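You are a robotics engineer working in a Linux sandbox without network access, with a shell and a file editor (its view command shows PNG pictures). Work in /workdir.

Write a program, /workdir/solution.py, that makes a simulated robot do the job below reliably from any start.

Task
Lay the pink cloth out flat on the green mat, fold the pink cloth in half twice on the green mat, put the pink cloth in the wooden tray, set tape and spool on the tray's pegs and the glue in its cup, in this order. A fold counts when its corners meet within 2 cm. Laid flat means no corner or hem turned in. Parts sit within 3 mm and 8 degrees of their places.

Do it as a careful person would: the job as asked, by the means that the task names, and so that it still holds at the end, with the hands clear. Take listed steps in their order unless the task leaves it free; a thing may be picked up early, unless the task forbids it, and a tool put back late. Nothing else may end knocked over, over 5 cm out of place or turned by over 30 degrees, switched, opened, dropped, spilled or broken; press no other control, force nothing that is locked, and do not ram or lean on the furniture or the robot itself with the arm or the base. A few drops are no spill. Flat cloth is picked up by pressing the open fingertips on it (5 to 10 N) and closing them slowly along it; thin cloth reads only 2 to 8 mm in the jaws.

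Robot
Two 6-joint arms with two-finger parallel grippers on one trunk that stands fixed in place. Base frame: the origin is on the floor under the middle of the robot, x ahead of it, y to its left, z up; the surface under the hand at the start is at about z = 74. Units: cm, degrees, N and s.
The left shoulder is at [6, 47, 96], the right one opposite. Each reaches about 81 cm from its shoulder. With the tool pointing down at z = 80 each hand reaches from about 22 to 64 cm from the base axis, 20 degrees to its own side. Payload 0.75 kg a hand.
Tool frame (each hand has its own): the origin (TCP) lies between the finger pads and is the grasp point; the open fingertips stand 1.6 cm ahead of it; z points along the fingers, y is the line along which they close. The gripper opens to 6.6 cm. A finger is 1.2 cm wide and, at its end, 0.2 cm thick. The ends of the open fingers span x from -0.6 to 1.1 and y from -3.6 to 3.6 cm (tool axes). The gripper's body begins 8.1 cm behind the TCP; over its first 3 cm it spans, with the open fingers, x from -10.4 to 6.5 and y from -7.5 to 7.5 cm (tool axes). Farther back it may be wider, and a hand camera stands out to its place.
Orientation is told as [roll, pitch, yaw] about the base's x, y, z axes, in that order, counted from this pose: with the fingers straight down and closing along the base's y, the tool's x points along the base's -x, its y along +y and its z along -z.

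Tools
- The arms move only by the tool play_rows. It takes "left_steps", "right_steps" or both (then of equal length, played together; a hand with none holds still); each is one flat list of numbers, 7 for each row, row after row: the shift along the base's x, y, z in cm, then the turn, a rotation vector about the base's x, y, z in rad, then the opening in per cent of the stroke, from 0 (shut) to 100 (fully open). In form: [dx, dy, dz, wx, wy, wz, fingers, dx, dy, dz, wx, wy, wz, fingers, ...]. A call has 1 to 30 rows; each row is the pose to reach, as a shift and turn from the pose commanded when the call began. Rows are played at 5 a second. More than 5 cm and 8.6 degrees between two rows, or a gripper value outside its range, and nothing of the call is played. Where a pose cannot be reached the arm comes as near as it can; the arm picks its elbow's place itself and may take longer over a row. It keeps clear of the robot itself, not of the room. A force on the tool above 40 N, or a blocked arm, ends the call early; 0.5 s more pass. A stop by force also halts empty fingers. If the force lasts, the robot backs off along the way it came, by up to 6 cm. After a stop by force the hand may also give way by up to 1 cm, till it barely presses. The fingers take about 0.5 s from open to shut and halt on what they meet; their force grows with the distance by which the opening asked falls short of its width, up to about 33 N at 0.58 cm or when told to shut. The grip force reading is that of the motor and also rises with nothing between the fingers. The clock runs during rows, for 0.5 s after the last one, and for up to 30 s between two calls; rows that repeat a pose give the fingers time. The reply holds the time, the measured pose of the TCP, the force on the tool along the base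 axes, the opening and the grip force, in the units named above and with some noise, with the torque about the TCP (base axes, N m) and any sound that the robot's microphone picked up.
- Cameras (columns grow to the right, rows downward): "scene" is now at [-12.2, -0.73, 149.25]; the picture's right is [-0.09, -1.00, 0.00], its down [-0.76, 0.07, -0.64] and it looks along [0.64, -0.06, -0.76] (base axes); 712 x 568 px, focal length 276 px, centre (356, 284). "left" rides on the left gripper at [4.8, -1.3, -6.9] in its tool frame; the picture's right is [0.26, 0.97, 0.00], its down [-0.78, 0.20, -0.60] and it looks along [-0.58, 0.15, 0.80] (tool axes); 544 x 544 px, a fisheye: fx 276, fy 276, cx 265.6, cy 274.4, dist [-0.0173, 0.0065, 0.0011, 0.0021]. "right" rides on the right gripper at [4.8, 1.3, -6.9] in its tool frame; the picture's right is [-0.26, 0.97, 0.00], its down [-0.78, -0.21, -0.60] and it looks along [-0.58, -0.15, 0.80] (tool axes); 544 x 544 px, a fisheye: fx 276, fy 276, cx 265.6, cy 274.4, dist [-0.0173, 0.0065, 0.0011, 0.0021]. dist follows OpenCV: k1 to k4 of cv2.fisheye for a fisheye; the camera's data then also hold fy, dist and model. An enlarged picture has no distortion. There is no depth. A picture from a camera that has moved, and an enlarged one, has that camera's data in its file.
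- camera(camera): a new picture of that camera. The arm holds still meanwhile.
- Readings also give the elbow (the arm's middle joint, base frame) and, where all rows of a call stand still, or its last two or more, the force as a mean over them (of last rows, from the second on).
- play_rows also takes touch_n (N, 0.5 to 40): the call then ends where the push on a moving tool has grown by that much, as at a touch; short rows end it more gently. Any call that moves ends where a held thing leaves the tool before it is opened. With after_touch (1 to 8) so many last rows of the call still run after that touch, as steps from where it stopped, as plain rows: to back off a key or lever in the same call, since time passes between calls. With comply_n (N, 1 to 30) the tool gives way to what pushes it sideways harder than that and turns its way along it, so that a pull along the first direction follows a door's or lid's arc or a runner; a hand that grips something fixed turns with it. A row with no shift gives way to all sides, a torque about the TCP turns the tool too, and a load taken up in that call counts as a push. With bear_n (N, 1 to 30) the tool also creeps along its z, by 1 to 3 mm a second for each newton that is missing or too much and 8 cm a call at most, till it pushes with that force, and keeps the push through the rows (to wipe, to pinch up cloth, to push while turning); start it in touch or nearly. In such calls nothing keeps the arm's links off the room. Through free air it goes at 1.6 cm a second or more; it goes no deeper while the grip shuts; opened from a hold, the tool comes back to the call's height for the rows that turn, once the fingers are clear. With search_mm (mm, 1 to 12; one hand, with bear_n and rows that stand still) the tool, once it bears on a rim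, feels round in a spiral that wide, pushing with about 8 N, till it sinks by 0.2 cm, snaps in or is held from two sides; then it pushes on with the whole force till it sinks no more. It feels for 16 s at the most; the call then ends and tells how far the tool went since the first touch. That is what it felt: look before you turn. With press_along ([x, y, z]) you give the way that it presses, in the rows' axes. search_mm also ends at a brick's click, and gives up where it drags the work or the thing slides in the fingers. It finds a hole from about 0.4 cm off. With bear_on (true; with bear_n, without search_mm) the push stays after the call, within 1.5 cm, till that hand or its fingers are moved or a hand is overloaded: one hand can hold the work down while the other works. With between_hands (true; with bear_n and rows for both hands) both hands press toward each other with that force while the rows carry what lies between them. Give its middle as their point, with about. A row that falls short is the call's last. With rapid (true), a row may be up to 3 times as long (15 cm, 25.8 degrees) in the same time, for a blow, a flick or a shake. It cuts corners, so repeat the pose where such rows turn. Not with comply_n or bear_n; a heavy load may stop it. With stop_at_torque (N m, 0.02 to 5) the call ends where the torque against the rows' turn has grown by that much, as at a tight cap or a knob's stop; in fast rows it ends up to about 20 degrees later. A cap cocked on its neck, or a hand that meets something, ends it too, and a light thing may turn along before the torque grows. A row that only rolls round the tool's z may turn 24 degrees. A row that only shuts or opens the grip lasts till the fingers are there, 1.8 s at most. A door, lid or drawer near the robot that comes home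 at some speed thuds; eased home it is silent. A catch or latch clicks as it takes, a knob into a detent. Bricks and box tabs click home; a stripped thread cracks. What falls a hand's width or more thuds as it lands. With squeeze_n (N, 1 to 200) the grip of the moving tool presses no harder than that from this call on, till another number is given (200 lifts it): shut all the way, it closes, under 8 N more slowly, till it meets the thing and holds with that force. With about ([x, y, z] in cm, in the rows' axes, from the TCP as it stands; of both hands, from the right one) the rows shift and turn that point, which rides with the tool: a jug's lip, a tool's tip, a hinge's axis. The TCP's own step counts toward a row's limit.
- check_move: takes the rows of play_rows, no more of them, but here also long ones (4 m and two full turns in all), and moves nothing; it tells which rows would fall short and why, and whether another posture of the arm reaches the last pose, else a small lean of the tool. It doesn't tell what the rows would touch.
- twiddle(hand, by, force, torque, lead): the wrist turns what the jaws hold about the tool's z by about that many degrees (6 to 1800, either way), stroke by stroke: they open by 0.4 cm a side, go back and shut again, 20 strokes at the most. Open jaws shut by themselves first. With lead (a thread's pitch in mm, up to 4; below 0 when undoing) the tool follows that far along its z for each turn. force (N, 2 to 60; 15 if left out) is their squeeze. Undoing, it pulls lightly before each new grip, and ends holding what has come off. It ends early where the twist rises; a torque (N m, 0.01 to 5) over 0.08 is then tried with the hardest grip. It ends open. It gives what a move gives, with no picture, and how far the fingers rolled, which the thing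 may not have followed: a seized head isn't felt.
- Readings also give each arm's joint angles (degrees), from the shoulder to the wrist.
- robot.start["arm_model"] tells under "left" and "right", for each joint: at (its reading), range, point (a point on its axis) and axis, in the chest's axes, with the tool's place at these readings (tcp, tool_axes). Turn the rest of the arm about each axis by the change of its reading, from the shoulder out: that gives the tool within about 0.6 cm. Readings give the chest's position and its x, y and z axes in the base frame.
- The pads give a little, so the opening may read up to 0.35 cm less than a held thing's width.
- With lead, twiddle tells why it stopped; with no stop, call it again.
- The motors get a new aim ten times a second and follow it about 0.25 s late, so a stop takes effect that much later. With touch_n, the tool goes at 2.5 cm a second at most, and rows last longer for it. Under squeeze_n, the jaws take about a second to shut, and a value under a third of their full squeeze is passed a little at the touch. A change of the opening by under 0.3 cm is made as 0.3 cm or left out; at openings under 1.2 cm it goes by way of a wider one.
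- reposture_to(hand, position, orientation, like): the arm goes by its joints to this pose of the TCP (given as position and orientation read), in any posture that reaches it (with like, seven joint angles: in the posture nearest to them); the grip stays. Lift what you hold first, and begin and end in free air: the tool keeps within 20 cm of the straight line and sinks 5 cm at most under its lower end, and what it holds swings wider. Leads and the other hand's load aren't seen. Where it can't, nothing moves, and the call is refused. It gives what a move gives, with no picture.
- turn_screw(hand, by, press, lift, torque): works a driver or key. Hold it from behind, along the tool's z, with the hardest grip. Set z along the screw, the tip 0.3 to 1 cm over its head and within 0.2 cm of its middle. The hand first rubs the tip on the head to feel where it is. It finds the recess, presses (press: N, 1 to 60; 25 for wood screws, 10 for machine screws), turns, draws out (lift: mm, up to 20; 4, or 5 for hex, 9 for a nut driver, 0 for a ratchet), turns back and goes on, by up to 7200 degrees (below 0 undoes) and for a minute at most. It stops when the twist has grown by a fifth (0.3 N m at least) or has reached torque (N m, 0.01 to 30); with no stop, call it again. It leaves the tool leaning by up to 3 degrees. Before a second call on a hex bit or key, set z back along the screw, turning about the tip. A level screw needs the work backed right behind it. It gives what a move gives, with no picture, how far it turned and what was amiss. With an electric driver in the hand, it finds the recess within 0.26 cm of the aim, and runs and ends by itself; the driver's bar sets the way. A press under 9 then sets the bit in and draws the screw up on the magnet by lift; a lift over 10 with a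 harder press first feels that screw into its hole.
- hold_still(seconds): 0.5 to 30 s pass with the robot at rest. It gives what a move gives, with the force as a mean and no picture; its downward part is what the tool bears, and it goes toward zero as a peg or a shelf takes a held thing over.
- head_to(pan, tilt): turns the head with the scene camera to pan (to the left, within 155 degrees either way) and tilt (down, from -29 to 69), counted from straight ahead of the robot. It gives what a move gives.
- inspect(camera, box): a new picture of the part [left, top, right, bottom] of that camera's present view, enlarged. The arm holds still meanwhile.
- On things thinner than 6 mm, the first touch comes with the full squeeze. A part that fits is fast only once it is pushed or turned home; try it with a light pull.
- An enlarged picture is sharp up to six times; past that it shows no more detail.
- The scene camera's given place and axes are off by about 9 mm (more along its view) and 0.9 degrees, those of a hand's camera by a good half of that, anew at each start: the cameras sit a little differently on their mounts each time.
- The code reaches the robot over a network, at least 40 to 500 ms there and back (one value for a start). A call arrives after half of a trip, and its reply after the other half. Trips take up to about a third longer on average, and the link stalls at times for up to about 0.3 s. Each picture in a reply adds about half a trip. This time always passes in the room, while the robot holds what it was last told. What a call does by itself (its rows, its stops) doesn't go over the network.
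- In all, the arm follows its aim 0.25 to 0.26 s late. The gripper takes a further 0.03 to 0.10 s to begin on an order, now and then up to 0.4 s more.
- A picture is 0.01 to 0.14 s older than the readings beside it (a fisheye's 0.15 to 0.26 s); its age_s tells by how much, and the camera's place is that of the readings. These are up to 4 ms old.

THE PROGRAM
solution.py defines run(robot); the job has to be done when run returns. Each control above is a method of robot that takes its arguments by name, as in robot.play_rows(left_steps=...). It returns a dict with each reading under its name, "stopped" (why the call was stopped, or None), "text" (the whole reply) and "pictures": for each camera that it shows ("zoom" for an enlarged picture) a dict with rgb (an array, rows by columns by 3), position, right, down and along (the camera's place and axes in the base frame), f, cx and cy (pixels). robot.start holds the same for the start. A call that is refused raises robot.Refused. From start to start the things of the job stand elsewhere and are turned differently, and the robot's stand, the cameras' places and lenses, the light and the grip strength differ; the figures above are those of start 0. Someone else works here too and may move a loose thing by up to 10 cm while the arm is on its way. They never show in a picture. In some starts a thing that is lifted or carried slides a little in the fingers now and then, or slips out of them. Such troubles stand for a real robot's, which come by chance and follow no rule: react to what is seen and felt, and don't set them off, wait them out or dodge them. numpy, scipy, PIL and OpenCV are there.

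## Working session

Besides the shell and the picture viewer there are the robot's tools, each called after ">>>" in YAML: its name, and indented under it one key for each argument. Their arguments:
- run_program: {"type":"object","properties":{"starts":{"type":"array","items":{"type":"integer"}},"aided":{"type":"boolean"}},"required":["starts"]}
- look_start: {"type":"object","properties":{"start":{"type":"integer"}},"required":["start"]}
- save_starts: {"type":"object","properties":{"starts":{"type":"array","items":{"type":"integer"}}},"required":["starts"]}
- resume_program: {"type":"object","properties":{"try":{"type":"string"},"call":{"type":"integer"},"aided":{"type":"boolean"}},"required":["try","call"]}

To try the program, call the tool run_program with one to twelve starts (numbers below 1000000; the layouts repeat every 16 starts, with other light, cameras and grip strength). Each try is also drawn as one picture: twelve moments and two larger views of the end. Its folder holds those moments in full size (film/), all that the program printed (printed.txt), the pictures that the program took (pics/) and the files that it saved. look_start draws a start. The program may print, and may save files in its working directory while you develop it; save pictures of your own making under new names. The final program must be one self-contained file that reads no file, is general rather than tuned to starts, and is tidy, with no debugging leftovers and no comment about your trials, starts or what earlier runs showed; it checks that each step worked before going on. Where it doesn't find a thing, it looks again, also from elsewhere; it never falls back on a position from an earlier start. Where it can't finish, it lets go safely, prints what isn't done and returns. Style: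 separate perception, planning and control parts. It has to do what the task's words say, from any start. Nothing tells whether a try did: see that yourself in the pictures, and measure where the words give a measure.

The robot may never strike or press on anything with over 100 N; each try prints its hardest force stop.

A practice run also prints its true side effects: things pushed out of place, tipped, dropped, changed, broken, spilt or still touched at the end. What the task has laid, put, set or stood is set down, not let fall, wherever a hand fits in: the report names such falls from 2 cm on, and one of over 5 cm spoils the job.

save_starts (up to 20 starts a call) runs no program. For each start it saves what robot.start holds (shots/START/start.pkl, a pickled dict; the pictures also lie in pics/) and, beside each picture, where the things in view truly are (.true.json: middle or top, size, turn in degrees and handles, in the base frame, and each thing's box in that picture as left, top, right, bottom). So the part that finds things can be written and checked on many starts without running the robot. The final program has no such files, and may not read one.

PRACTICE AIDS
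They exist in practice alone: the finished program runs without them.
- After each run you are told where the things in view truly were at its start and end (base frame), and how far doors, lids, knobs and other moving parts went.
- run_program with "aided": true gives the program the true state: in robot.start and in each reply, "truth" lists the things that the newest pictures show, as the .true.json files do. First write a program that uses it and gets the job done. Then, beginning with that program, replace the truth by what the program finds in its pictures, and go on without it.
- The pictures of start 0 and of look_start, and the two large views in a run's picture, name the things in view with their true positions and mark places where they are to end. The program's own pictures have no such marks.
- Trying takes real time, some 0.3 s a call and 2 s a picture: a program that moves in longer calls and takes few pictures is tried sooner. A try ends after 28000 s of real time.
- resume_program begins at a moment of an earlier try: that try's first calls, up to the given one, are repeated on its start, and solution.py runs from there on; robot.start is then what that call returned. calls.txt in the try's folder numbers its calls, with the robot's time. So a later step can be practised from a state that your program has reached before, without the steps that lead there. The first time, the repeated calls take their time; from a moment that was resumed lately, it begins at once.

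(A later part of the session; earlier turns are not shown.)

```bash
cd /workdir; cat src/75_fold.py src/90_parts.py src/95_job.py; cat dev/f1.py dev/hooks.py dev/harness.py
```

```text
class Folder(ClothHands):
    """Folds the open cloth into a strip, and the strip into a packet."""
    CREASE_BITE = 1.5            # from a scooped crease to the fingertips

    def __init__(self, rig, patience):
        super().__init__(rig)
        self.patience = patience

    def checked(self, folds):
        """How the cloth lies, if it is folded truly this often."""
        sheet = Sheet(self.look(), self.rig.mat)
        if (sheet.flaw_as_folded(folds) if folds else sheet.flaw_as_open() / 1.7) > self.patience:
            raise Spoilt(f"the cloth does not lie true after {folds} folds")
        return sheet

    def attempt(self, step, folds):
        """Does a step on the cloth, which is folded this often; again after a mishap that left it so."""
        for _ in range(4):
            sheet = self.checked(folds)
            try:
                return step(sheet)
            except Trouble as trouble:
                print("folding:", trouble)
                self.put_down()
        raise Spoilt("the cloth could not be picked up")

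    def run(self):
        self.attempt(self.fold_once, 0)
        self.attempt(self.fold_again, 1)
        if self.checked(2).extent > MAT_HALF:
            raise Spoilt("the folded cloth is not on the mat")

    def take_near_corners(self, sheet, sides, inset, force):
        grips = [plan_bite(self.rig.room(side), sheet.outline, near_nook(sheet, side), inset=inset) for side in sides]
        if sheet.extent > MAT_HALF or not all(grips):
            raise Spoilt("the cloth is out of place")
        if not self.take(sheet.outline, grips, force):
            raise Trouble("a corner is not in the hand")

    def fold_once(self, sheet):
        self.take_near_corners(sheet, SIDES, BITE, 6.0)
        self.turn_over(sheet, BITE)
        self.release(*SIDES)

    def fold_again(self, strip):
        """Turns the strip lengthwise, takes its near end by the faces, and turns that over onto the far end."""
        goal = room_on_mat(self.rig.mat, (46.5, -3.0), (CLOTH / 2, CLOTH / 4))
        if norm(strip.corners.mean(0) - goal) > 2.0 or strip.sides[0] < strip.sides[1]:
            self.turn_strip(strip, goal)
            strip = self.checked(1)
        self.take_near_corners(strip, ["left"], 3.5, 8.0)
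        self.take_crease_end(strip)
        self.turn_over(strip, self.CREASE_BITE)
        self.release("right", park=False, gap=2.2)
        self.release("left", park=False, gap=1.4)
        self.rig.park(*SIDES)

    def turn_strip(self, strip, goal):
        """Shut fingertips press lightly on the strip and slide it to the goal, its crease to the right."""
        rig, middle, k = self.rig, strip.corners.mean(0), int(strip.sides[0] > strip.sides[1])
        way = bearing(strip.middles[k] - strip.middles[k + 2]) % 360.0

        def places(u, heights):
            now = way + u * (180.0 + rig.mat.yaw - way)
            return {side: Place(at(middle + u * (goal - middle) + SIGN[side] * (11.0 + 0.3 * u) * toward(now), z),
                                now - (260.0 if side == "left" else 90.0)) for side, z in zip(SIDES, heights)}

        self.hover(strip.outline, places(0.0, [MAT_Z] * 2), 0.0)
        rig.follow({side: [place] for side, place in places(0.0, [MAT_Z + 0.9] * 2).items()}, speed=1.2, settle=1)
        pressing = dict(bear_n=2.0, press_along=DOWNWARD)
        rig.fingers(SIDES, *[0.0] * 8, **pressing)
        steps = [places(u, [rig.tips(side)[2] for side in SIDES]) for u in np.linspace(0.0, 1.0, 7)[1:]]
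        rig.follow({side: [step[side] for step in steps] for side in SIDES}, speed=1.3, **pressing)
        rig.park(*SIDES)

    def take_crease_end(self, strip):
        outline, nook = self.look(), near_nook(strip, "right")
        point = Sheet(outline, self.rig.mat).corners[2] + (TAIL + 0.2) * nook.along
        self.scoop(outline, point - outline.depth(point) * nook.inward, nook.inward, 35.0, 3.8)
        if not self.rig.holds("right"):
            raise Trouble("the crease is not in the hand")

    def turn_over(self, sheet, right_bite):
        """Lifts the near end, which draws the cloth straight, sees where the far end then lies, and lays it on that."""
        rig, ahead = self.rig, toward(self.rig.mat.yaw)
        pair = LeaningPair(rig, ahead)
        pair.span = min(sheet.sides[1], CLOTH) - BITE - right_bite

        def far_end(sheet):
            """The bar's middle and heading with the held corners on the far ones."""
            left = unit(sheet.corners[0] - sheet.corners[3])
            heading = bearing(left) - 90.0
            return sheet.middles[3] - TAIL * toward(heading) + (right_bite - BITE) / 2 * left, heading

        goal, heading = far_end(sheet)
        raised = goal - (CLOTH - 3.0) * toward(heading)
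        pair.follow(pair.places(pair.middle, 4.0, 10.0), pair.places((pair.middle + raised) / 2, 9.5, 40.0, heading),
                    pair.places(raised, 15.0, 70.0, heading), speed=1.7, settle=2)
        goal, pair.heading = far_end(Sheet(self.look(), rig.mat))
        pair.set_down(goal, ((13.0, 13.0, 100.0), (7.0, 9.5, 125.0)))


class Stower(ClothHands):
    """Scoops up the folded cloth by its crease and draws it into the tray, with the right hand."""
    SIDE = "right"
    ROLL = 30.0

    def run(self, patience):
        rig = self.rig
        for _ in range(4):
            rig.survey()
            packet, tray = Sheet(self.look(), rig.mat), rig.tray
            if np.abs(tray.to_local(packet.outline.points)).max(1).min() < TRAY_HALF + 4.0:
                self.fetch(packet.outline, tray)
                break
            if packet.flaw_as_folded(2) > patience + 0.3:
                break
            try:
                self.take_packet(packet)
                self.draw_into(tray)
            except Trouble as trouble:
                print("stowing:", trouble)
            self.put_down()
            if self.is_stowed(patience):
                return
        raise Spoilt("the cloth does not lie folded in the tray")

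    def is_stowed(self, patience):
        self.rig.survey()
        tray = self.rig.tray
        outline = find_cloth(self.rig.table_view(tray.origin, 22.0), tray.origin, 22.0, TRAY_Z + 0.4)
        packet = outline and Sheet(outline, tray)
        return bool(packet) and packet.extent < TRAY_HALF - 0.5 and packet.flaw_as_folded(2) < patience + 0.3

    def take_packet(self, packet):
        self.scoop(packet.outline, packet.edge_middle(2), packet.inwards[2], self.ROLL, 4.2)
        if not self.lift([self.SIDE], 2.0):
            raise Trouble("the packet is not in the hand")

    def draw_into(self, tray):
        """The cloth trails on the table and over the rim, so that its layers stay together."""
        rig, side = self.rig, self.SIDE

        def place(x, y, z):
            return Place(at(tray.to_base([x, y]), z), tray.yaw, 0.0, self.ROLL)

        high = MAT_Z + 7.0
        rig.go(side, rig.place(side).at_height(high), place(1.0, 25.0, high), speed=2.0)
        tray = fit_tray(rig.table_view(tray.to_base([-16.0, 0.0]), 20.0), tray) or find_tray(rig.table_view(tray.origin, 30.0), tray.origin) or tray
        rig.go(side, place(1.0, 13.0, high), speed=2.0)
        low = place(1.0, -7.25, TRAY_Z + 1.3)
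        rig.go(side, place(1.0, -0.25, TRAY_Z + 4.8), low, speed=1.5, settle=1)
        rig.fingers([side], 2.0)
        rig.go(side, place(1.0, -9.25, TRAY_Z + 2.8), place(1.0, -10.75, TRAY_Z + 6.3), place(1.0, -10.75, TRAY_Z + 13.0),
               speed=1.0)

    def fetch(self, outline, tray):
        """Takes a cloth that lies badly in or by the tray back to the mat."""
        rig, side = self.rig, self.SIDE
        spots = np.mgrid[-7.0:7.1:1.0, -7.0:30.1:1.0].reshape(2, -1).T
        spots = tray.to_base(spots[np.abs(spots[:, 1] - TRAY_HALF) > 5.0])
        spot = max(spots, key=outline.depth)
        place = plan_touch(rig.arms[side], spot, tray.yaw)
        if place and outline.depth(spot) > 0.0 and self.take(outline, [Grip(side, place.moved(0.6 * UP))]):
            over_mat = Place(at(rig.mat.origin, MAT_Z + 30.0), tray.yaw)
            rig.go(side, rig.place(side).at_height(over_mat.p[2]), over_mat, over_mat.moved([0.0, -6.0, -26.0]), may_stop=True)
        self.put_down()


# ======================================================================== the job: parts

class Hold(NamedTuple):
    """A held part's foot and axis in the tool's axes, the foot counted from the fingertips."""
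    foot: np.ndarray
    axis: np.ndarray


class Setter:
    """Sets the parts on their pegs and in the cup, with the right hand."""
    SIDE = "right"

    def __init__(self, rig):
        self.rig, self.arm = rig, rig.arms[self.SIDE]

    def is_seated(self, part, foot):
        return foot is not None and norm(self.rig.tray.to_local(foot) - part.seat) < 0.35

    def run(self):
        rig = self.rig
        for _ in range(7):
            try:
                rig.park(self.SIDE)
                rig.survey()
                standing = rig.standing
                todo = [part for part in PARTS if not self.is_seated(part, standing.get(part))]
                if not todo:
                    return
                if todo[0] not in standing:
                    raise Trouble(f"the {todo[0].name} is not in view")
                foot = standing.pop(todo[0])
                self.set(todo[0], foot, rig.room(self.SIDE))
            except Trouble as trouble:
                print("setting:", trouble)
                self.let_go()
        raise Trouble("not all parts are in their places")

    def let_go(self):
        rig = self.rig
        rig.fingers([self.SIDE], min(max(rig.width(self.SIDE) + 1.2, 4.5), STROKE))

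    def set(self, part, foot, room):
        rig, side = self.rig, self.SIDE
        hold = self.pick(part, foot, room)
        above = self.over_seat(part, hold, part.lip + 0.7)
        rig.go(side, *room.route(part, rig.place(side), above), speed=2.0, settle=2)
        if not any(self.insert(part, hold) for _ in range(3)):
            raise Trouble(f"the {part.name} does not go home")
        rig.fingers([side], grasp_opening(part))
        rig.go(side, rig.place(side).moved((part.height - part.grip + 2.0) * UP), speed=1.5)

    def pick(self, part, expected, room):
        rig, side = self.rig, self.SIDE
        grasp = room.grasp(part, expected)
        above = grasp.at_height(expected[2] + max(part.height, 3.0) + 1.5)
        if part.height > 5.0:
            above = above.moved(at(-3.0 * toward(above.heading), 0.0))
        rig.go(side, above.at_height(TABLE_Z + 15.0), above, opening=STROKE, settle=2)
        foot = refit_part(rig.hand_view(side), part, expected)
        if foot is None:
            raise Trouble(f"the {part.name} is not where it was")
        grasp = grasp._replace(p=foot + part.grip * UP)
        rig.opening[side] = grasp_opening(part)
        rig.home_in({side: grasp.at_height(foot[2] + part.height + 0.5)}, 0.2)
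        rig.go(side, grasp, speed=1.0, settle=1)
        rig.fingers([side], 0.0, 0.0, squeeze_n=part.squeeze)
        if abs(rig.width(side) - 2 * part.radius + 0.2) > 0.5:
            raise Trouble(f"the {part.name} is not in the hand")
        R = rig.pose(side)[1]
        return Hold((foot - rig.tips(side)) @ R * [1, 0, 1], UP @ R * [1, 0, 1])

    def over_seat(self, part, hold, height):
        """The place at which the held part stands upright, this high over its seat."""
        tilt = math.degrees(math.atan2(-hold.axis[0], -hold.axis[2]))
        place = Place(at(self.rig.tray.to_base(part.seat), TRAY_Z + height), self.rig.tray.yaw, tilt)
        return place.moved(-self.arm.rotation(place) @ hold.foot)

    def sight(self, part, hold):
        """Sees the tray and the held part in one picture; returns how the part is held."""
        rig = self.rig
        view, tips, R = rig.hand_view(self.SIDE), rig.tips(self.SIDE), rig.pose(self.SIDE)[1]
        self.rig.tray = fit_tray(view, self.rig.tray) or self.rig.tray
        foot, axis, share = fit_part(view, part, tips + R @ hold.foot, turn("z", rig.aim[self.SIDE].heading),
                                     (0.2, 0.05, 0.06, 0.003, 0.02))
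        if share < 0.35:
            raise Trouble(f"the {part.name} has shifted in the hand")
        return Hold((foot - tips) @ R, axis @ R)

    def height_over_seat(self, hold):
        return (self.rig.tips(self.SIDE) + self.rig.pose(self.SIDE)[1] @ hold.foot)[2] - TRAY_Z

    def insert(self, part, hold):
        """One try at lowering the part onto its seat; after a miss it is over the seat again."""
        rig, side = self.rig, self.SIDE
        hold = self.sight(part, hold)
        rig.home_in({side: self.over_seat(part, hold, part.lip + 0.3)}, 0.08)
        rig.sink(side, 1.2, touch_n=5.0)
        if self.height_over_seat(hold) > part.lip - 0.55:
            rig.fingers([side], 0.0, 0.0, 0.0, bear_n=6.0, search_mm=3, press_along=DOWNWARD)
        hold = self.sight(part, hold)
        if self.height_over_seat(hold) > part.lip - 0.55:
            rig.go(side, self.over_seat(part, hold, part.lip + 0.7), speed=1.0, settle=2)
            return False
        rig.go(side, self.over_seat(part, hold, 0.0), speed=0.6, settle=1, may_stop=True)
        return True


# ======================================================================== the whole job

def fold_and_stow(rig, todo):
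    """Takes the cloth through its steps; where one fails, the cloth is spread out afresh."""
    steps = list(todo)
    for tries, patience in enumerate((1.0, 1.0, 1.1, 1.2, 1.4, 2.0)):
        todo[:] = steps
        Spreader(rig, folded=tries > 0).run()
        todo.pop(0)
        try:
            Folder(rig, patience).run()
            todo.pop(0)
            Stower(rig).run(patience)
            todo.pop(0)
            return
        except (Spoilt, Trouble) as trouble:
            print("starting over with the cloth:", trouble)
            ClothHands(rig).put_down()
    raise Trouble("the cloth keeps failing")


def run(robot):
    rig = Rig(robot)
    todo = ["lay the cloth out flat", "fold it twice", "put it in the tray", "set tape, spool and glue"]
    try:
        rig.calibrate()
        fold_and_stow(rig, todo)
        Setter(rig).run()
    except (Trouble, robot.Refused) as trouble:
        print(f"gave up ({trouble}); not done: {', '.join(todo)}")
        rig.let_go_safely()
_LIMIT = 400
_ZOOM = True
_HANDPICS = True
def run(robot):
    rig = Rig(robot)
    rig.calibrate()
    try:
        Spreader(rig, False).run()
        try:
            Folder(rig, 1.0).run()
        except Spoilt as t:
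            print("starting over (not really)", t)
            if "2 folds" not in str(t): raise
        Stower(rig).run(5.0)
    except (SystemError, Spoilt, Trouble) as t:
        print("gave up cloth", repr(t))
        ClothHands(rig).put_down()
    try: Setter(rig).run()
    except Trouble as t: print("gave up", t); rig.let_go_safely()
np.set_printoptions(precision=2, suppress=True, linewidth=250)
def _tc():
    t = _truth("pink cloth"); return t and np.array(t["own_corners"]) + at(_S.get("shift", np.zeros(2)), -74.3)
def _g(g): return (g.side, "B%+d/%d" % (g.blade.roll, g.blade.heading) if g.blade else "P", g.stand.p[:2], round(g.stand.heading), round(g.stand.tilt), round(float(g.cost), 1))
_wrap(ClothHands, "take", lambda r, w, o, grips, *a, **k: print("  take", [_g(g) for g in grips], "->", r, [w.rig.width(s) for s in SIDES]))
_wrap(Pair, "stretch", lambda r, p, most: print("   stretched %.1f -> %.1f" % (_S["span"], p.span)), lambda p, most: _S.update(span=p.span))
def _stage(w, *a, _n=""):
    if _S["t"] > globals().get("_LIMIT", 1e9) and _n in ("find_diagonal", "lay_from_end"): raise SystemError("time")
    print("STAGE", _n, [w.rig.width(s) for s in SIDES])
for _c, _ns in ((Spreader, "find_diagonal trail find_end lay_from_end"), (Folder, "fold_once turn_strip take_crease_end turn_over"), (Stower, "take_packet draw_into fetch"), (Setter, "run")):
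    for _n in _ns.split(): _wrap(_c, _n, None, lambda w, *a, _n=_n: _stage(w, _n=_n))
_wrap(globals(), "open_ends", lambda r, o, *a: print("   hems", [(round(wrap(bearing(h.second.xy - h.first.xy) - 90.0)), round(float(h.doubt), 1)) for h in find_hems(o)[:4]]))
def _shape(s): return "cover %.3f sides %s diag %s dents %s cham %s ext %.1f mid %s" % (s.cover, s.sides, s.diagonals, s.dents, s.chamfers, s.extent, s.corners.mean(0))
def _flat_after(r, w, s):
    c = _tc(); x = ""
    if c is not None:
        i = [int(np.argmin(np.linalg.norm(c[:, :2] - p, axis=1))) for p in s.corners]; c = c[i]; _S["order"] = i
        x = "TRUE open %s sides %s z %s err %s" % (_truth("pink cloth")["lies_open"], np.linalg.norm(c - np.roll(c, -1, 0), axis=1).round(1), c[:, 2].round(1), (s.corners - c[:, :2]).round(1).tolist())
    if s.cover > 0.6: print("  flat?", r, "flaw %.2f" % s.flaw_as_open(), _shape(s), x)
_wrap(Spreader, "is_flat", _flat_after)
def _fold_after(r, s, folds):
    c = _tc(); x = ""
    if c is not None:
        c = c[_S.get("order", [0, 1, 2, 3])]; d = np.linalg.norm(c[:, None] - c, axis=2)
        x = "TRUE gap %.1f" % (np.sort(d, 1)[:, 1].max() if folds == 1 else d.max()) + " far-near L %s R %s" % ((c[0] - c[1]).round(1), (c[3] - c[2]).round(1)) + (" L-R %s" % ((c[0] + c[1] - c[2] - c[3]) / 2).round(1) if folds == 2 else "")
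    print("  folded?", folds, "flaw %.2f" % r, _shape(s), x)
_wrap(Sheet, "flaw_as_folded", _fold_after)
def _zoom(w, *a):
    if not globals().get("_ZOOM"): return
    o = find_cloth(w.rig.table_view(np.array([47.0, -12.0]), (25.0, 45.0)), np.array([47.0, -12.0]), 36.0)
    if o: _save("zoom", w.rig.table_view(o.middle, np.ptp(o.points, axis=0) / 2 + 2.0, 1.0).rgb)
for _c, _n in ((Folder, "fold_once"), (Folder, "turn_over")): _wrap(_c, _n, lambda r, w, *a: _zoom(w))
_wrap(Stower, "is_stowed", lambda r, w, *a: print("STOWED", r))
_PN = {'tape': 'narrow green tape roll', 'spool': 'copper wire spool', 'glue': 'small white glue bottle'}
def _show_part(view, part, foot, axis, text):
    t = _truth(_PN[part.name]); im = view.rgb.copy(); lean = Rotation.align_vectors([axis], [UP])[0].as_matrix()
    for u in view.pixels(foot + rings_seen(part, part.rims, (view.p - foot) @ lean, 24)[0] @ lean.T): cv2.circle(im, u.round().astype(int).tolist(), 1, (255, 0, 255), -1)
    if _S.get("tray"):
        for u in view.pixels(np.array([at(_S["tray"].to_base(p), TRAY_Z) for p in [(TRAY_NEAR, y) for y in range(-12, 13)] + [(x, y) for x in range(-21, -12) for y in (-12.5, 12.5)]])): cv2.circle(im, u.round().astype(int).tolist(), 1, (0, 255, 255), -1)
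    print("   fit", part.name, _save(part.name, im), text, "axis", np.degrees(axis[:2]), "local", _S.get("tray") and _S["tray"].to_local(foot) - part.seat, "z %.2f" % foot[2], "truth", t and (t["centre"], t["tilt"]))
_wrap(globals(), "fit_part", lambda r, view, part, foot, axes, spread: view.lens is not None and spread is not UPRIGHT and _show_part(view, part, r[0], r[1], "moved %s share %.2f" % (r[0] - foot, r[2])))
_wrap(globals(), "refit_part", lambda r, view, part, e: _show_part(view, part, e if r is None else r, UP, "refit %s" % (None if r is None else r - e)))
def _tray_after(r, view, tray):
    if r: _S["tray"] = r
    if view.lens is not None: print("   tray", r and (r.origin - tray.origin, round(r.yaw - tray.yaw, 2)))
_wrap(globals(), "fit_tray", _tray_after)
_wrap(Rig, "survey", lambda r, w: print("SURVEY", w.tray, [(p.name, w.tray.to_local(f) - p.seat, _truth(_PN[p.name]) and (_truth(_PN[p.name])["centre"], _truth(_PN[p.name])["tilt"])) for p, f in w.standing.items()]))
_wrap(Room, "grasp", lambda r, room, part, foot: print("  grasp", part.name, r, "clear %.2f" % room.hand_clearance(r, grasp_opening(part))))
_wrap(Setter, "pick", lambda r, w, *a: print("  picked", w.rig.width("right"), r))
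_wrap(Setter, "insert", lambda r, w, *a: print("  inserted", r))
_wrap(Rig, "sink", lambda r, rig, side, *a, **k: print("     sink", r, rig.tips(side) - rig.aim[side].p, rig.reply[side + "_wrist_force"], rig.width(side)))
def _hand_pic(rig, sides, name):
    if not globals().get("_HANDPICS"): return ""
    keep = _S.get("truth")
    names = [_save(name + "_" + s[0], cv2.resize(View(rig.robot.camera(camera=s)["pictures"][s]).rgb[130:490, 90:450], (300, 300), interpolation=cv2.INTER_AREA)) for s in sides]
    _S["truth"] = keep
    return names
def _st(rig, sides): return [(s[0], rig.tips(s), np.array(rig.reply[s + "_wrist_force"])) for s in sides]
_wrap(Rig, "press", lambda r, rig, slides, f: print("     pressed", r, _st(rig, slides), _hand_pic(rig, slides, "in")), lambda rig, slides, f: print("     mouth", _st(rig, slides), list(slides.values()), _hand_pic(rig, slides, "mouth")))
def _clear_after(r, rig, paths, *a, **k):
    if "right" in paths and rig.tray is not None:
        room = rig.room("right"); room.posts = room.posts[:-2]
        c = min(room.hand_clearance(p, rig.opening["right"]) for p in paths["right"])
        if c < 0.3: print("     TIGHT %.1f" % c, [p.p for p in paths["right"]][-2:])
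_wrap(Rig, "follow", _clear_after)


# ======================================================================== dev harness
import time as _time, pickle as _pickle, traceback as _tb, os as _os, glob as _glob
np.set_printoptions(precision=1, suppress=True, linewidth=250)
_log = open("log.txt", "a")
_T0 = _time.time()
_S = {"t": 0.0, "n": 0, "call": 0, "pic": 0}
_print = print
_START = _os.getcwd().split("start")[-1]
def print(*a):
    _log.write("[%d %.0fs] " % (_S["call"], _S["t"]) + " ".join("%.2f" % x if isinstance(x, float) else str(x) for x in a) + "\n"); _log.flush()
class _Robot:
    def __init__(s, r): s._r = r; s.start = r.start; s.Refused = r.Refused
    def __getattr__(s, n):
        f = getattr(s._r, n)
        def g(**k):
            r = f(**k); _S["call"] += 1; _S["t"] = r.get("t", _S["t"])
            if r.get("stopped"): print("   STOP", r["stopped"])
            if n == "play_rows":
                x = [l for l in r["text"].split("\n") if not l.startswith(("left", "right", "chest", "head", "t:", "stop"))]
                if x: print("   TEXT", x)
            if r.get("pictures"):
                _S["truth"] = r.get("truth") or []
            return r
        return g
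def _truth(name):
    x = [t for t in _S.get("truth", []) if t["name"] == name]
    return x[-1] if x else None
def _save(name, rgb):
    _S["n"] += 1; n = "d%03d_%s.jpg" % (_S["n"], name); cv2.imwrite(n, np.ascontiguousarray(rgb[..., ::-1]), [1, 88]); return n
def _wrap(owner, name, after=None, before=None):
    if not (name in owner if isinstance(owner, dict) else hasattr(owner, name)): return
    f = owner[name] if isinstance(owner, dict) else getattr(owner, name)
    def g(*a, **k):
        if before: before(*a, **k)
        r = f(*a, **k)
        if after: after(r, *a, **k)
        return r
    if isinstance(owner, dict): owner[name] = g
    else: setattr(owner, name, g)
def _dump(rig, path="state.pkl"):
    _pickle.dump(dict(arms={s: a.__dict__ for s, a in rig.arms.items()}, mat=tuple(rig.mat), scene=rig.scene.__dict__, shift=_S.get("shift", 0), empty=getattr(rig, "empty", None), tray=rig.tray and tuple(rig.tray), standing={p.name: f for p, f in rig.standing.items()}), open(path, "wb"))
def _restore(robot, run):
    d = _pickle.load(open("/workdir/runs/%s_start%s/state.pkl" % (run, _START), "rb"))
    rig = Rig.__new__(Rig); rig.robot = robot; rig.reply = robot.hold_still(seconds=0.5); rig.arms = {}
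    for s in SIDES:
        rig.arms[s] = Arm.__new__(Arm); rig.arms[s].__dict__.update(d["arms"][s])
    rig.mat = Frame(*d["mat"]); rig.scene = View.__new__(View); rig.scene.__dict__.update(d["scene"]); _S["shift"] = d["shift"]
    rig.tray = Frame(*d["tray"]) if d.get("tray") else Frame(rig.mat.to_base([7.0, -37.0]), rig.mat.yaw); rig.standing = {p: d["standing"][p.name] for p in PARTS if p.name in d.get("standing", {})}
    rig.empty = d.get("empty") or {s: 0.0 for s in SIDES}
    rig.lag = {s: np.zeros(6) for s in SIDES}; rig.opening = {s: rig.width(s) if rig.width(s) > 1.0 else 0.0 for s in SIDES}; rig.aim = {}
    for s in SIDES:
        rig.opening[s] = min(rig.opening[s], STROKE); p, R = rig.pose(s); rig.aim[s] = Place(p, bearing(R[:, 1]) - 90.0)
    _S["rig"] = rig
    return rig
def _draw(o, view, centre, half):
    if half == 36.0: return
    top = TopView(view, o.middle if o else centre, 27 if not o or o.area > 400 else 16, MAT_Z + .3, .12 if not o or o.area > 400 else .071)
    im = top.rgb.copy()
    if o:
        for c in o.corners():
            cv2.line(im, *[tuple(top.to_pixels(p).round().astype(int).tolist()) for p in (c.xy, c.xy + 1.5 * c.inward)], (0, 0, 255), 1)
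    t = _truth("pink cloth")
    if t:
        for i, c in enumerate(t["own_corners"]):
            u = top.to_pixels(np.array(c[:2]) + _S.get("shift", 0)).round().astype(int).tolist(); cv2.circle(im, u, 4, (255, 255, 0), 1); cv2.putText(im, str(i), (u[0] + 5, u[1]), 0, .4, (255, 255, 0))
    name = _save("scene", im); _S["im"] = (top, im, name)
    print("  look", name, o and "cover %.2f" % (o.area / CLOTH ** 2), t and t["own_corners"], t and t["lies_open"])
_wrap(globals(), "find_cloth", lambda o, view, centre, half, *a, **k: _draw(o, view, centre, half))
def _mark(w, outline, places, opening, *a, **k):
    top, im, name = _S["im"]
    for p in places.values():
        for k in (1, -1): cv2.circle(im, top.to_pixels(p.p[:2] + k * toward(p.heading + 90.0) * opening / 2).round().astype(int).tolist(), 3, (0, 255, 255), -1)
    cv2.imwrite(name, np.ascontiguousarray(im[..., ::-1]))
_wrap(ClothHands, "hover", None, _mark)
def _cal_after(r, rig):
    t = _truth("green mat"); _S["rig"] = rig
    if t: _S["shift"] = rig.mat.origin - t["top"][:2]
    print("calibrated", rig.mat, _S.get("shift"), [len(a.sightings) for a in rig.arms.values()], getattr(rig, "empty", None)); _dump(rig)
_wrap(Rig, "calibrate", _cal_after)
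if _os.path.exists("/workdir/dev/hooks.py"): exec(open("/workdir/dev/hooks.py").read())
_run = run
def run(robot):
    try: _run(_Robot(robot))
    except Exception: print(_tb.format_exc()); _print("EXC", _tb.format_exc()[-200:])
    if "rig" in _S: _dump(_S["rig"])
    print("real time %.0f" % (_time.time() - _T0))
```

```bash
cd /workdir; cat src/30_part_vision.py; cat dev/brief.py dev/arch.py dev/mouths.py; cat dev/t7.py dev/mock.py dev/load.py
```

```text
# ======================================================================== perception: tray and parts

TRAY_Z = 74.5                    # its floor, and the plate with the pegs and the cup
TRAY_RIM_Z = 76.6
TRAY_HALF = 12.5                 # the tray's frame lies in the middle of its box
TRAY_NEAR = -21.5
UPRIGHT = (0.4, 0.4, 0.01, 0.001, 0.001)     # how a standing part may differ from its guess


class Part(NamedTuple):
    """A round part. Rings are (radius, height over the foot); those on top are seen whole."""
    name: str
    radius: float
    height: float
    colour: tuple
    painted: tuple               # rings that show the colour
    bare: tuple                  # rings that do not
    rims: tuple                  # rings that show as edges
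    flank: tuple                 # radius and heights of the side whose outline shows
    grip: float                  # height of the fingertips over the foot
    squeeze: float
    seat: tuple                  # its place in the tray's frame
    lip: float                   # height of its peg or cup


PARTS = (
    Part("tape", 2.7, 1.6, ((48, 74), 70, 28), ((1.8, 1.6), (2.3, 1.6)), ((1.0, 1.6), (3.3, 1.6)),
         ((1.33, 1.6), (2.7, 1.6), (2.7, 0.0)), (2.7, 0.3, 1.3), 0.35, 20.0, (-17.3, 8.2), 1.85),
    Part("spool", 1.9, 4.0, ((3, 14), 115, 25), ((1.75, 0.6), (1.75, 1.3), (1.75, 2.0)), ((1.3, 4.0), (2.7, 0.0)),
         ((0.52, 4.0), (1.9, 4.0), (1.9, 0.0), (1.75, 0.25)), (1.75, 0.5, 2.8), 0.6, 40.0, (-17.32, 0.0), 3.0),
    Part("glue", 1.7, 9.4, ((104, 122), 110, 35), ((1.7, 2.7), (1.7, 3.4), (1.7, 4.1)), ((1.7, 1.2), (1.7, 5.5)),
         ((1.7, 0.05), (1.7, 2.2), (1.7, 4.6), (0.95, 6.5), (0.22, 9.4)), (1.7, 0.4, 5.6), 3.0, 18.0, (-17.3, -8.0), 1.9),
)


def nearest_edges(view, image, points, ways, reach):
    """Across each model edge, the picture's strongest edge within reach: its pixel, normal and clarity."""
    pixels = view.pixels(points)
    ways = view.pixels(points + 0.01 * ways) - pixels
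    normals = ways[:, ::-1] * [1, -1] / np.maximum(np.linalg.norm(ways, axis=1, keepdims=True), 1e-9)
    steps = np.arange(-reach - 1.0, reach + 1.1, 0.25)
    lines = (pixels[:, None] + steps[:, None] * normals[:, None]).astype(np.float32)
    profiles = cv2.remap(image, lines[..., 0], lines[..., 1], cv2.INTER_CUBIC, borderMode=cv2.BORDER_REPLICATE)
    contrast = np.linalg.norm(profiles[:, 8:] - profiles[:, :-8], axis=2)
    best = (np.sqrt(contrast) * np.exp(-0.3 * (steps[4:-4] / reach) ** 2)).argmax(1)
    clarity = np.clip(contrast.max(1) / (profiles.mean((1, 2)) + 30.0) / 0.15 - 0.3, 0.0, 1.0)
    return pixels + steps[4:-4][best, None] * normals, normals, clarity * view.shows(points)


def fit_edges(view, edges, start, spread, reaches):
    """Moves a model until its edges lie on the picture's.

    edges(x) gives points on the model's edges and the edges' directions. spread is how far each
    parameter is expected to be from start. Returns the parameters and the share of points that fit.
    """
    image = cv2.GaussianBlur(view.rgb.astype(np.float32), (0, 0), 0.8)
    x = np.array(start, float)
    for reach in reaches:
        targets, normals, weights = nearest_edges(view, image, *edges(x), reach)

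        def misfit(x):
            miss = ((view.pixels(edges(x)[0]) - targets) * normals).sum(1) * 3.0 / reach
            return np.r_[weights * np.sign(miss) * np.sqrt(np.log1p(miss ** 2)), (x - start) / spread]

        x = least_squares(misfit, x, x_scale=spread, max_nfev=12).x
    points, ways = edges(x)
    targets, _, weights = nearest_edges(view, image, points, ways, 9)
    fitting = (np.linalg.norm(view.pixels(points) - targets, axis=1) < 2.2) & (weights > 0.2)
    return x, fitting.sum() / max(view.shows(points).sum(), 0.4 * len(points))


def segment(a, b, count):
    return np.linspace(a, b, count), np.tile(unit(np.subtract(b, a)), (count, 1))


def joined(pieces):
    return tuple(np.concatenate(column, -2) for column in zip(*pieces))


def fit_tray(view, tray):
    """The tray's frame from the edges of its plate, or None."""
    ends = [np.array([TRAY_NEAR, side * TRAY_HALF, TRAY_Z]) for side in (1, -1)]
    points, ways = joined([segment(*ends, 50)] + [segment(end, end + [8.0, 0.0, 0.0], 25) for end in ends])

    def edges(x):
        return points @ turn("z", x[2]).T + at(x, 0.0), ways @ turn("z", x[2]).T

    x, share = fit_edges(view, edges, np.r_[tray.origin, tray.yaw], np.array([1.0, 1.0, 2.0]), (14, 7, 3))
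    return Frame(x[:2], x[2]) if share > 0.55 else None


def find_tray(view, centre):
    top = TopView(view, centre, 40.0, TRAY_Z, 0.15)
    contour = largest_contour(cv2.morphologyEx(colour_mask(top.rgb, (13, 28), 50, 70), cv2.MORPH_OPEN, disc(5)))
    if contour is None or cv2.contourArea(contour) * top.cell ** 2 < 200.0:
        return None
    edge = top.to_base(contour[:, 0]).astype(np.float32)
    box = cv2.boxPoints(cv2.minAreaRect(edge))
    axes = Frame(np.zeros(2), wrap(bearing(box[1] - box[0]), 90.0))
    local = axes.to_local(edge)
    left = local[:, 1].max()
    near = np.percentile(local[local[:, 0] < local[:, 0].min() + 4.0, 0], 30)
    rough = Frame(axes.to_base([near - TRAY_NEAR, left - TRAY_HALF]), axes.yaw)
    return fit_tray(view, fit_tray(view, rough) or rough)


def rings_seen(part, rings, eye, count):
    """Points and directions on what an eye sees of these rings; eye is taken from the part's foot."""
    facing = np.arctan2(eye[..., 1], eye[..., 0])[..., None]
    distance = np.maximum(np.hypot(eye[..., 0], eye[..., 1]), 1e-6)[..., None]
    pieces = []
    for radius, z in rings:
        half = 3.05 if z == part.height else 0.9 * np.arccos(np.minimum(radius / distance, 0.95))
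        angles = facing + half * np.linspace(-1.0, 1.0, count)
        out = np.stack([np.cos(angles), np.sin(angles), np.zeros_like(angles)], -1)
        pieces.append((radius * out + z * UP, np.cross(UP, out)))
    return joined(pieces)


def colour_score(view, part, feet):
    """How well the part's colour shows where it would if the part stood at each of these feet, up to 1."""
    mask = colour_mask(view.rgb, *part.colour)

    def share(rings):
        return view.sample(mask, feet[:, None] + rings_seen(part, rings, view.p - feet, 7)[0]).mean(1)

    return share(part.painted) - 1.5 * share(part.bare)


def fit_part(view, part, foot, axes, spread):
    """The foot and the axis of a part from its edges, and the share of them that fit.

    The part may shift along the three axes and lean about the first two, by about spread (cm, rad).
    """
    aslant = norm((view.p - foot)[:2]) > part.radius + 1.2
    rims = [rim for rim in part.rims if aslant or rim[1] > part.height / 2]

    def pose(x):
        lean = turn_by(axes[:, :2] @ x[3:])
        return foot + axes @ x[:3] + part.grip * (UP - lean @ UP), lean

    def edges(x):
        place, lean = pose(x)
        eye = (view.p - place) @ lean
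        radius, low, high = part.flank
        graze = math.degrees(math.acos(min(radius / norm(eye[:2]), 0.95)))
        sides = [radius * toward(bearing(eye) + way * graze) for way in (1, -1) if aslant]
        points, ways = joined([rings_seen(part, rims, eye, 24)] + [segment(at(s, low), at(s, high), 8) for s in sides])
        return place + points @ lean.T, ways @ lean.T

    x, share = fit_edges(view, edges, np.zeros(5), np.array(spread), (12, 7, 4))
    place, lean = pose(x)
    return place, lean @ UP, share


def refit_part(view, part, expected):
    """The foot of an upright part that stands within a centimetre or so of this one, or None."""
    shifts = [np.zeros(3)] + [at(0.8 * toward(angle), 0.0) for angle in range(0, 360, 60)]
    fits = [fit_part(view, part, expected + shift, np.eye(3), UPRIGHT) for shift in shifts]
    foot, _, share = max(fits, key=lambda fit: fit[2])
    return foot if share > 0.35 and norm(foot - expected) < 1.8 else None


def find_part(view, part, centre, half, z=TABLE_Z):
    """The foot of a part that stands upright at this level within a square, or None."""
    steps = np.arange(-half, half, max(half / 80.0, 0.1))
    feet = np.array([[centre[0] + x, centre[1] + y, z] for x in steps for y in steps])
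    scores = colour_score(view, part, feet)
    if scores.max() < 0.5:
        return None
    best = (scores > scores.max() - 0.12) & (np.linalg.norm(feet - feet[scores.argmax()], axis=1) < 1.5)
    foot, _, share = fit_part(view, part, feet[best].mean(0), np.eye(3), UPRIGHT)
    return foot if share > 0.35 else None
import sys,re
for d in sys.argv[1:]:
    out=[]
    for l in open(d+'/log.txt'):
        l=l.strip()
        m=re.match(r'\[(\d+) (\d+)s\]\s+(.*)',l)
        if not m:
            if 'Error' in l: out.append('<'+l[:60]+'>')
            continue
        c,t,x=m.groups()
        if x.startswith('look'):
            p=x.split(); last=f"{p[1][1:4]}:{p[3] if len(p)>3 else ''}"
            if '-q' not in sys.argv: out.append(last)
        elif x.startswith('take'):
            out.append(''.join(a.upper()+b.lower() for a,b in re.findall(r"\('(.)\w+', '(.)",x))+('+' if '-> True' in x else '-'+x[x.rfind('['):].replace(' ','')))
        elif x.startswith('STAGE'):
            n=x.split()[1]; out.append((f"\n  [{c} {t}s] " if n in('find_diagonal','lay_from_end','fold_once','take_packet','run') else '')+{'find_diagonal':'HEAP','lay_from_end':'END','take_open_corners':'arch','take_crease_end':'crease','turn_over':'flip','turn_strip':'rot','run':'PARTS'}.get(n,n))
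        elif x.startswith('flat?'): g=re.search(r'TRUE.*sides \[([^\]]*)\]',x); out.append('FLAT='+x.split()[3]+x.split()[1][0]+(g and '(%.1f)'%min(map(float,g.group(1).split())) or ''))
        elif x.startswith('folded?'): g=re.search(r'gap ([\d.]+)',x); out.append('F%s=%s(%s)'%(x.split()[1],x.split()[3],g and g.group(1)))
        elif x.startswith(('STOP','spreading','start','stow','sett','gave','folding','STOWED')): out.append('<'+x[:70]+'>')
        elif x.startswith('inserted'): out.append('ins'+x.split()[1][0])
        elif x.startswith('real'): out.append(f'end {t}s')
    print('==',d,' '.join(out))
exec(open('/workdir/dev/load.py').read())
import re,glob,json,sys
def load_pic(f):
    d=json.load(open(f[:-4]+'.json')); d['rgb']=cv2.imread(f)[...,::-1]; return View(d)
def mouths(run):
    for d in sorted(glob.glob(f'/workdir/runs/{run}_start*'),key=lambda s:int(s.split('start')[-1])):
        st=pickle.load(open(d+'/state.pkl','rb')); arms={}
        for s in SIDES: arms[s[0]]=Arm.__new__(Arm); arms[s[0]].__dict__.update(st['arms'][s])
        pics={s[0]:[(f,json.load(open(f[:-4]+'.json'))) for f in sorted(glob.glob(d+f'/pics/*_{s}.png'))] for s in SIDES}
        m=None; stage=''
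        for l in open(d+'/log.txt'):
            if 'STAGE' in l: stage=l.split()[3]
            if '  mouth' in l:
                body=l[l.find('[(' ):].replace('array','np.array'); m,sl,names=eval('('+body.replace('] [','],[')+')')
            elif '  pressed' in l: stop='stopped' in l
            elif 'take [' in l and m:
                w=eval(l[l.rfind('['):]); rolls=re.findall(r"'(B[^']*)'",l)
                for a,s,n,r in zip(m,sl,names,rolls):
                    arm=arms[a[0]]; best=None
                    for f,j in pics[a[0]]:
                        v=View(dict(j,rgb=np.zeros((2,2,3),np.uint8))); p,R=arm.true_pose(arm.joints_at(v)); e=norm(p+R@TIPS-a[1])
                        if best is None or e<best[0]: best=(e,f,p,R)
                    yield dict(start=d.split('start')[-1],name=n[:4]+a[0],stage=stage,roll=r,w=w[a[0]=='r'],stop=stop,view=arm.corrected(load_pic(best[1])),p=best[2],R=best[3],slide=s,e=best[0])
                m=None
if __name__=='__main__':
    out=[]
    for c in mouths(sys.argv[1]):
        if c['stage'] not in ('lay_from_end','fold_once','turn_strip') or c['e']>0.3: continue
        R=c['R']; tip=c['p']+R@TIPS-R[:,1]*np.sign(R[2,1])*2.1; inw=unit(c['slide']); al=np.array([inw[1],-inw[0]]); al*=np.sign(al[0])
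        u,v=np.meshgrid(np.arange(9,-8,-.075),np.arange(-1,6,.075)); pts=np.concatenate([tip[:2]+u[...,None]*al+v[...,None]*inw,np.full(u.shape+(1,),MAT_Z)],-1)
        im=c['view'].sample(c['view'].rgb,pts)[::-1,:,::-1].copy(); cv2.circle(im,(120,int(6/.075)),2,(0,255,255),-1); cv2.line(im,(0,int(4.5/.075)),(10,int(4.5/.075)),(0,255,255))
        cv2.putText(im,f"{c['start']} {c['name']} w{c['w']} {'STOP'*c['stop']}",(2,12),0,.45,(255,0,0) if c['w']>.1 else (0,0,0),1); out.append(im)
    print(len(out),norm(c['view'].p-tip),c['view'].p-tip)
    while len(out)%7: out.append(out[0]*0)
    cv2.imwrite('/tmp/m.png',np.vstack([np.hstack(out[k:k+7]) for k in range(0,len(out),7)]))
import sys,re,cv2,numpy as np,glob
run=sys.argv[1]; want=sys.argv[2]; out=[]
for d in sorted(glob.glob(f'runs/{run}_start*'),key=lambda s:int(s.split('start')[-1])):
    m=i=None; stop=False
    for l in open(d+'/log.txt'):
        if '  mouth' in l: m=re.findall(r"'(d\d+_mouth_.\.jpg)'",l); stop=False
        elif '  pressed' in l: i=re.findall(r"'(d\d+_in_.\.jpg)'",l); stop='stopped' in l
        elif 'take [' in l and m:
            w=eval(l[l.rfind('['):]); rolls=re.findall(r"'(B[^']*)'",l)
            for a,b,r in zip(m,i,rolls):
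                ww=w[a[-5]=='r']; kind='stop' if stop else 'ok' if ww>0.105 else 'miss'
                if kind!=want: continue
                im=np.hstack([cv2.imread(f'{d}/{x}') for x in (a,b)]); cv2.putText(im,f"{d.split('start')[-1]} {a[:4]}{a[-5]} {r} w{ww}",(3,16),0,.55,(0,255,255),2); out.append(im)
            m=None
print(len(out))
a,b=(int(x) for x in sys.argv[3:5]) if len(sys.argv)>3 else (0,18); out=out[a:b]
while len(out)%3: out.append(out[0]*0)
cv2.imwrite('/tmp/m.png',np.vstack([np.hstack(out[k:k+3]) for k in range(0,len(out),3)]))
exec(open('/workdir/dev/mock.py').read())
import traceback,time
def G(g): return g and (g.side, "B%+d/%d" % (g.blade.roll, g.blade.heading) if g.blade else "P", g.stand.p[:2], round(g.stand.heading), round(g.stand.tilt), round(float(g.cost), 1))
for n in (0,3):
    m,rig=mock_rig(n); rig.scene=View(m.start['pictures']['scene'])
    print(rig.mat)
    sp=Spreader(rig,False); m.poly=square(sp.goal); sp.run(); sheet=Sheet(sp.look(),rig.mat); print(sheet.sides, sheet.flaw_as_open())
    def attempt(f,*a):
        t=time.time(); m.t=0
        try: r=f(*a); print(f.__name__,'ok',round(m.t), '%.1fs'%(time.time()-t), m.worst); m.worst={}; return r
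        except (Trouble,Spoilt) as t: print(f.__name__,'TROUBLE',t)
        except Exception: traceback.print_exc()
    rooms=lambda: {s:rig.room(s) for s in SIDES}
    for c in ((47,-2),(45,-10),(42,5),(50,8)):
      for ang in (0,20,40,-20,-40):
        m.poly=(np.array(square((0,0)))@turn('z',ang)[:2,:2].T+c).tolist(); o=sp.look(); g=end_grips(rooms(),o); print(c,ang,g and [G(x) for x in g])
    m.poly=square(sp.goal); o=sp.look()
    attempt(sp.lay_from_end,o,end_grips(rooms(),o))
    far=[plan_bite(rig.room(s),o,Nook(sheet.corners[k],np.array([-1.,0]),sheet.inwards[j])) for s,k,j in (('left',0,0),('right',3,2))]; print([G(x) for x in far])
    if all(far): attempt(sp.lay_from_end,o,far)
    m.poly=[[66,13],[47,12],[30,-11],[52,-8]]
    attempt(sp.find_diagonal,sp.look()); sp.clean=sp.clean or ["left"]; attempt(sp.find_end); sp.put_down()
    m.poly=square(sp.goal)
    f=Folder(rig,1.0)
    attempt(f.fold_once,sheet)
    m.poly=square((45.5,-5.5),8.75,17.5); strip=Sheet(f.look(),rig.mat); print(strip.flaw_as_folded(1))
    attempt(f.turn_strip,strip,np.array([46.5,-3]))
    m.poly=square((46.5,-3),17.5,8.75); strip=Sheet(f.look(),rig.mat); print(strip.flaw_as_folded(1))
    attempt(f.fold_again,strip)
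    m.poly=square((45,-3),8.75); p=Sheet(f.look(),rig.mat); print(p.flaw_as_folded(2))
    s=Stower(rig); attempt(s.take_packet,p)
    attempt(s.draw_into,rig.tray); attempt(s.fetch,p.outline,rig.tray)
exec(open('/workdir/dev/load.py').read())
class Mock:
    """Perfect arms and a flat polygon for cloth."""
    class Refused(Exception): pass
    def __init__(s, n):
        s.start=pickle.load(open(f'/workdir/shots/{n}/start.pkl','rb')); s.arms={h:Arm(h,s.start) for h in SIDES}
        s.pose={h:s.arms[h].read_pose(s.start) for h in SIDES}; s.w={h:6.6 for h in SIDES}; s.t=0; s.poly=None; s.worst={}; s.taut=29
    def reply(s):
        r={'stopped':None,'t':s.t,'text':''}
        for h in SIDES:
            p,R=s.pose[h]; r[h+'_position']=p; r[h+'_orientation']=Rotation.from_matrix(R@TOOL_DOWN).as_euler('xyz',degrees=True); r[h+'_width']=max(s.w[h],0.2); r[h+'_wrist_force']=[0,0,0]
        return r
    def hold_still(s,seconds): return s.reply()
    def play_rows(s,left_steps=None,right_steps=None,bear_n=None,press_along=None,**k):
        for h,rows in (('left',left_steps),('right',right_steps)):
            if rows is None: continue
            rows=np.reshape(rows,(-1,7)); assert len(rows)<=30; p0,R0=s.pose[h]; a=s.arms[h]
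            for r in rows:
                p,R=p0+r[:3],turn_by(r[3:6])@R0; assert norm(p-s.pose[h][0])<=5 and norm(turn_vector(R@s.pose[h][1].T))<=np.radians(8.6) and 0<=r[6]<=100
                q=a.inverse(p,R); miss=norm(a.forward(q)[0]-p); q=np.degrees(q)
                if miss>0.5 or abs(q[4])>120 or q[4]<3 or abs(q[3])>100 or q[1]<-20 or q[1]>100: s.worst[(h,*np.round(p/5)*5)]=(round(miss,1),q.round())
                s.pose[h]=(p,R); s.w[h]=r[6]*.066
            if press_along is not None and press_along[1]:
                d=norm(s.pose['left'][0]-s.pose['right'][0]); s.pose[h]=(s.pose[h][0]+np.array(press_along)*np.clip(s.taut-d,0,4.5),s.pose[h][1])
        s.t+=len(left_steps or right_steps)/7*.2+.7
        return s.reply()
    def render(s,d):
        v=View(d); h,w=v.rgb.shape[:2]; g=v.on_level(np.mgrid[:w,:h].T,CLOTH_Z)
        m=cv2.fillPoly(np.zeros((1200,2000),np.uint8),[((np.array(s.poly)+[0,100])*10).round().astype(int)[:,::-1]],1)
        m=cv2.remap(m,(g[...,1]*10+1000).astype(np.float32),(g[...,0]*10).astype(np.float32),0)
        return dict(d,rgb=np.where(m[...,None]>0,[240,120,150],[90,90,90]).astype(np.uint8))
    def camera(s,camera):
        d=dict(s.start['pictures'][camera])
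        if camera!='scene':
            a=s.arms[camera]; p,R=s.pose[camera]; C=R@a.mount_R; d.update(position=p+R@a.mount_p,right=C[:,0],down=C[:,1],along=C[:,2])
        return {'pictures':{camera:s.render(d)}}
    def inspect(s,camera,box): return {'pictures':{'zoom':s.camera(camera)['pictures'][camera]}}
def mock_rig(n):
    m=Mock(n); rig=Rig(m); rig.mat=find_mat(rig.scene); rig.tray=Frame(rig.mat.to_base([7,-37]),rig.mat.yaw); rig.standing={p:at(rig.mat.to_base([-19,y]),74) for p,y in zip(PARTS,(-30,-37,-45))}; rig.survey=lambda: None; rig.park(*SIDES); return m,rig
def square(c,h=17.5,hy=None): return [[c[0]+i*h,c[1]+j*(hy or h)] for i,j in ((1,1),(-1,1),(-1,-1),(1,-1))]
import glob,json,pickle,cv2,numpy as np
exec(''.join(open(f).read() for f in sorted(glob.glob('/workdir/src/*.py'))))
np.set_printoptions(precision=2,suppress=True,linewidth=200)
def pic(path):
    d=json.load(open(path[:-4]+'.json')); d['rgb']=cv2.imread(path)[...,::-1]; return d
def save(path,rgb): cv2.imwrite(path,np.ascontiguousarray(rgb[...,::-1]))
def state(folder):
    d=pickle.load(open(folder+'/state.pkl','rb')); arms={}
    for s in SIDES: arms[s]=Arm.__new__(Arm); arms[s].__dict__.update(d['arms'][s])
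    sc=View.__new__(View); sc.__dict__.update(d['scene'])
    return arms,Frame(*d['mat']),sc,d['shift']
```

```bash
cd /workdir; python3 dev/brief.py runs/118_start{4,8} | cut -c1-220 | head -150
```

```text
== runs/118_start4 001:0.30 
  [21 24s] HEAP Lb+ trail 004:0.37 <spreading: the hand found no hold> 005:0.39 
  [42 72s] HEAP Lb-[0.0,6.19] 008:0.36 Lb+ trail 011:0.38 Rb+ find_end 014:0.61 <STOP stopped in row 14 (left hand): the force on the tool passed its l> Lb-[0.0,0.11] 017:0.64 Lb-[0.0,0.11] 020:0.65 Lp+ 021:0.69 022:0.73
  [139 297s] END LbRb+ 027:1.00 FLAT=0.34T(34.4) 028:1.00 
  [164 355s] fold_once <STOP stopped in row 19 (left hand): the force on the tool passed its l> <STOP stopped in row 4 (left hand): the force on the tool passed its li> LbRb+ flip 033:0.59 036:0.50 F1=0.42(6.5) rot 037:0
  [241 503s] PARTS <STOP stopped in row 5 (right hand): the force on the tool changed by a> <STOP stopped in row 3 (right hand): it sank and bears again, or is hel> insT insT <STOP stopped in row 6 (right hand): the forc
== runs/118_start8 001:0.31 
  [21 26s] HEAP <STOP stopped in row 15 (left hand): the force on the tool passed its l> Lb-[0.0,6.6] 004:0.31 Lb+ trail 007:0.39 Rb+ find_end 010:0.42 Rb+ 013:0.76 014:0.78 FLAT=5.14F(21.5) 
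  [95 209s] END LbRb+ 019:0.94 FLAT=2.49F(31.3) 
  [119 265s] END <STOP stopped in row 19 (left hand): the force on the tool passed its l> <STOP stopped in row 5 (left hand): the force on the tool passed its li> LbRb+ 024:0.96 FLAT=1.51F(31.8) 
  [143 321s] END <STOP stopped in row 16 (right hand): the force on the tool passed its > <STOP stopped in row 4 (left hand): the force on the tool passed its li> LbRb-[0.0,0.0] <spreading: a corner is not in the hand> 0
  [163 356s] fold_once <STOP stopped in row 16 (left hand): the force on the tool passed its l> <STOP stopped in row 5 (left hand): the force on the tool passed its li> LbRb-[0.0,0.12] <folding: a corner is not in the ha
  [182 396s] fold_once LbRb+ flip 040:0.54 043:0.49 F1=0.43(1.4) rot 044:0.49 F1=0.36(1.6) Lb+ crease 047:0.49 <STOP stopped in row 15 (right hand): the force on the tool passed its > <folding: the crease is not in the h
  [322 673s] PARTS <STOP stopped in row 6 (right hand): the force on the tool changed by a> <STOP stopped in row 3 (right hand): it sank and bears again, or is hel> insT <STOP stopped in row 6 (right hand): the force on 
```

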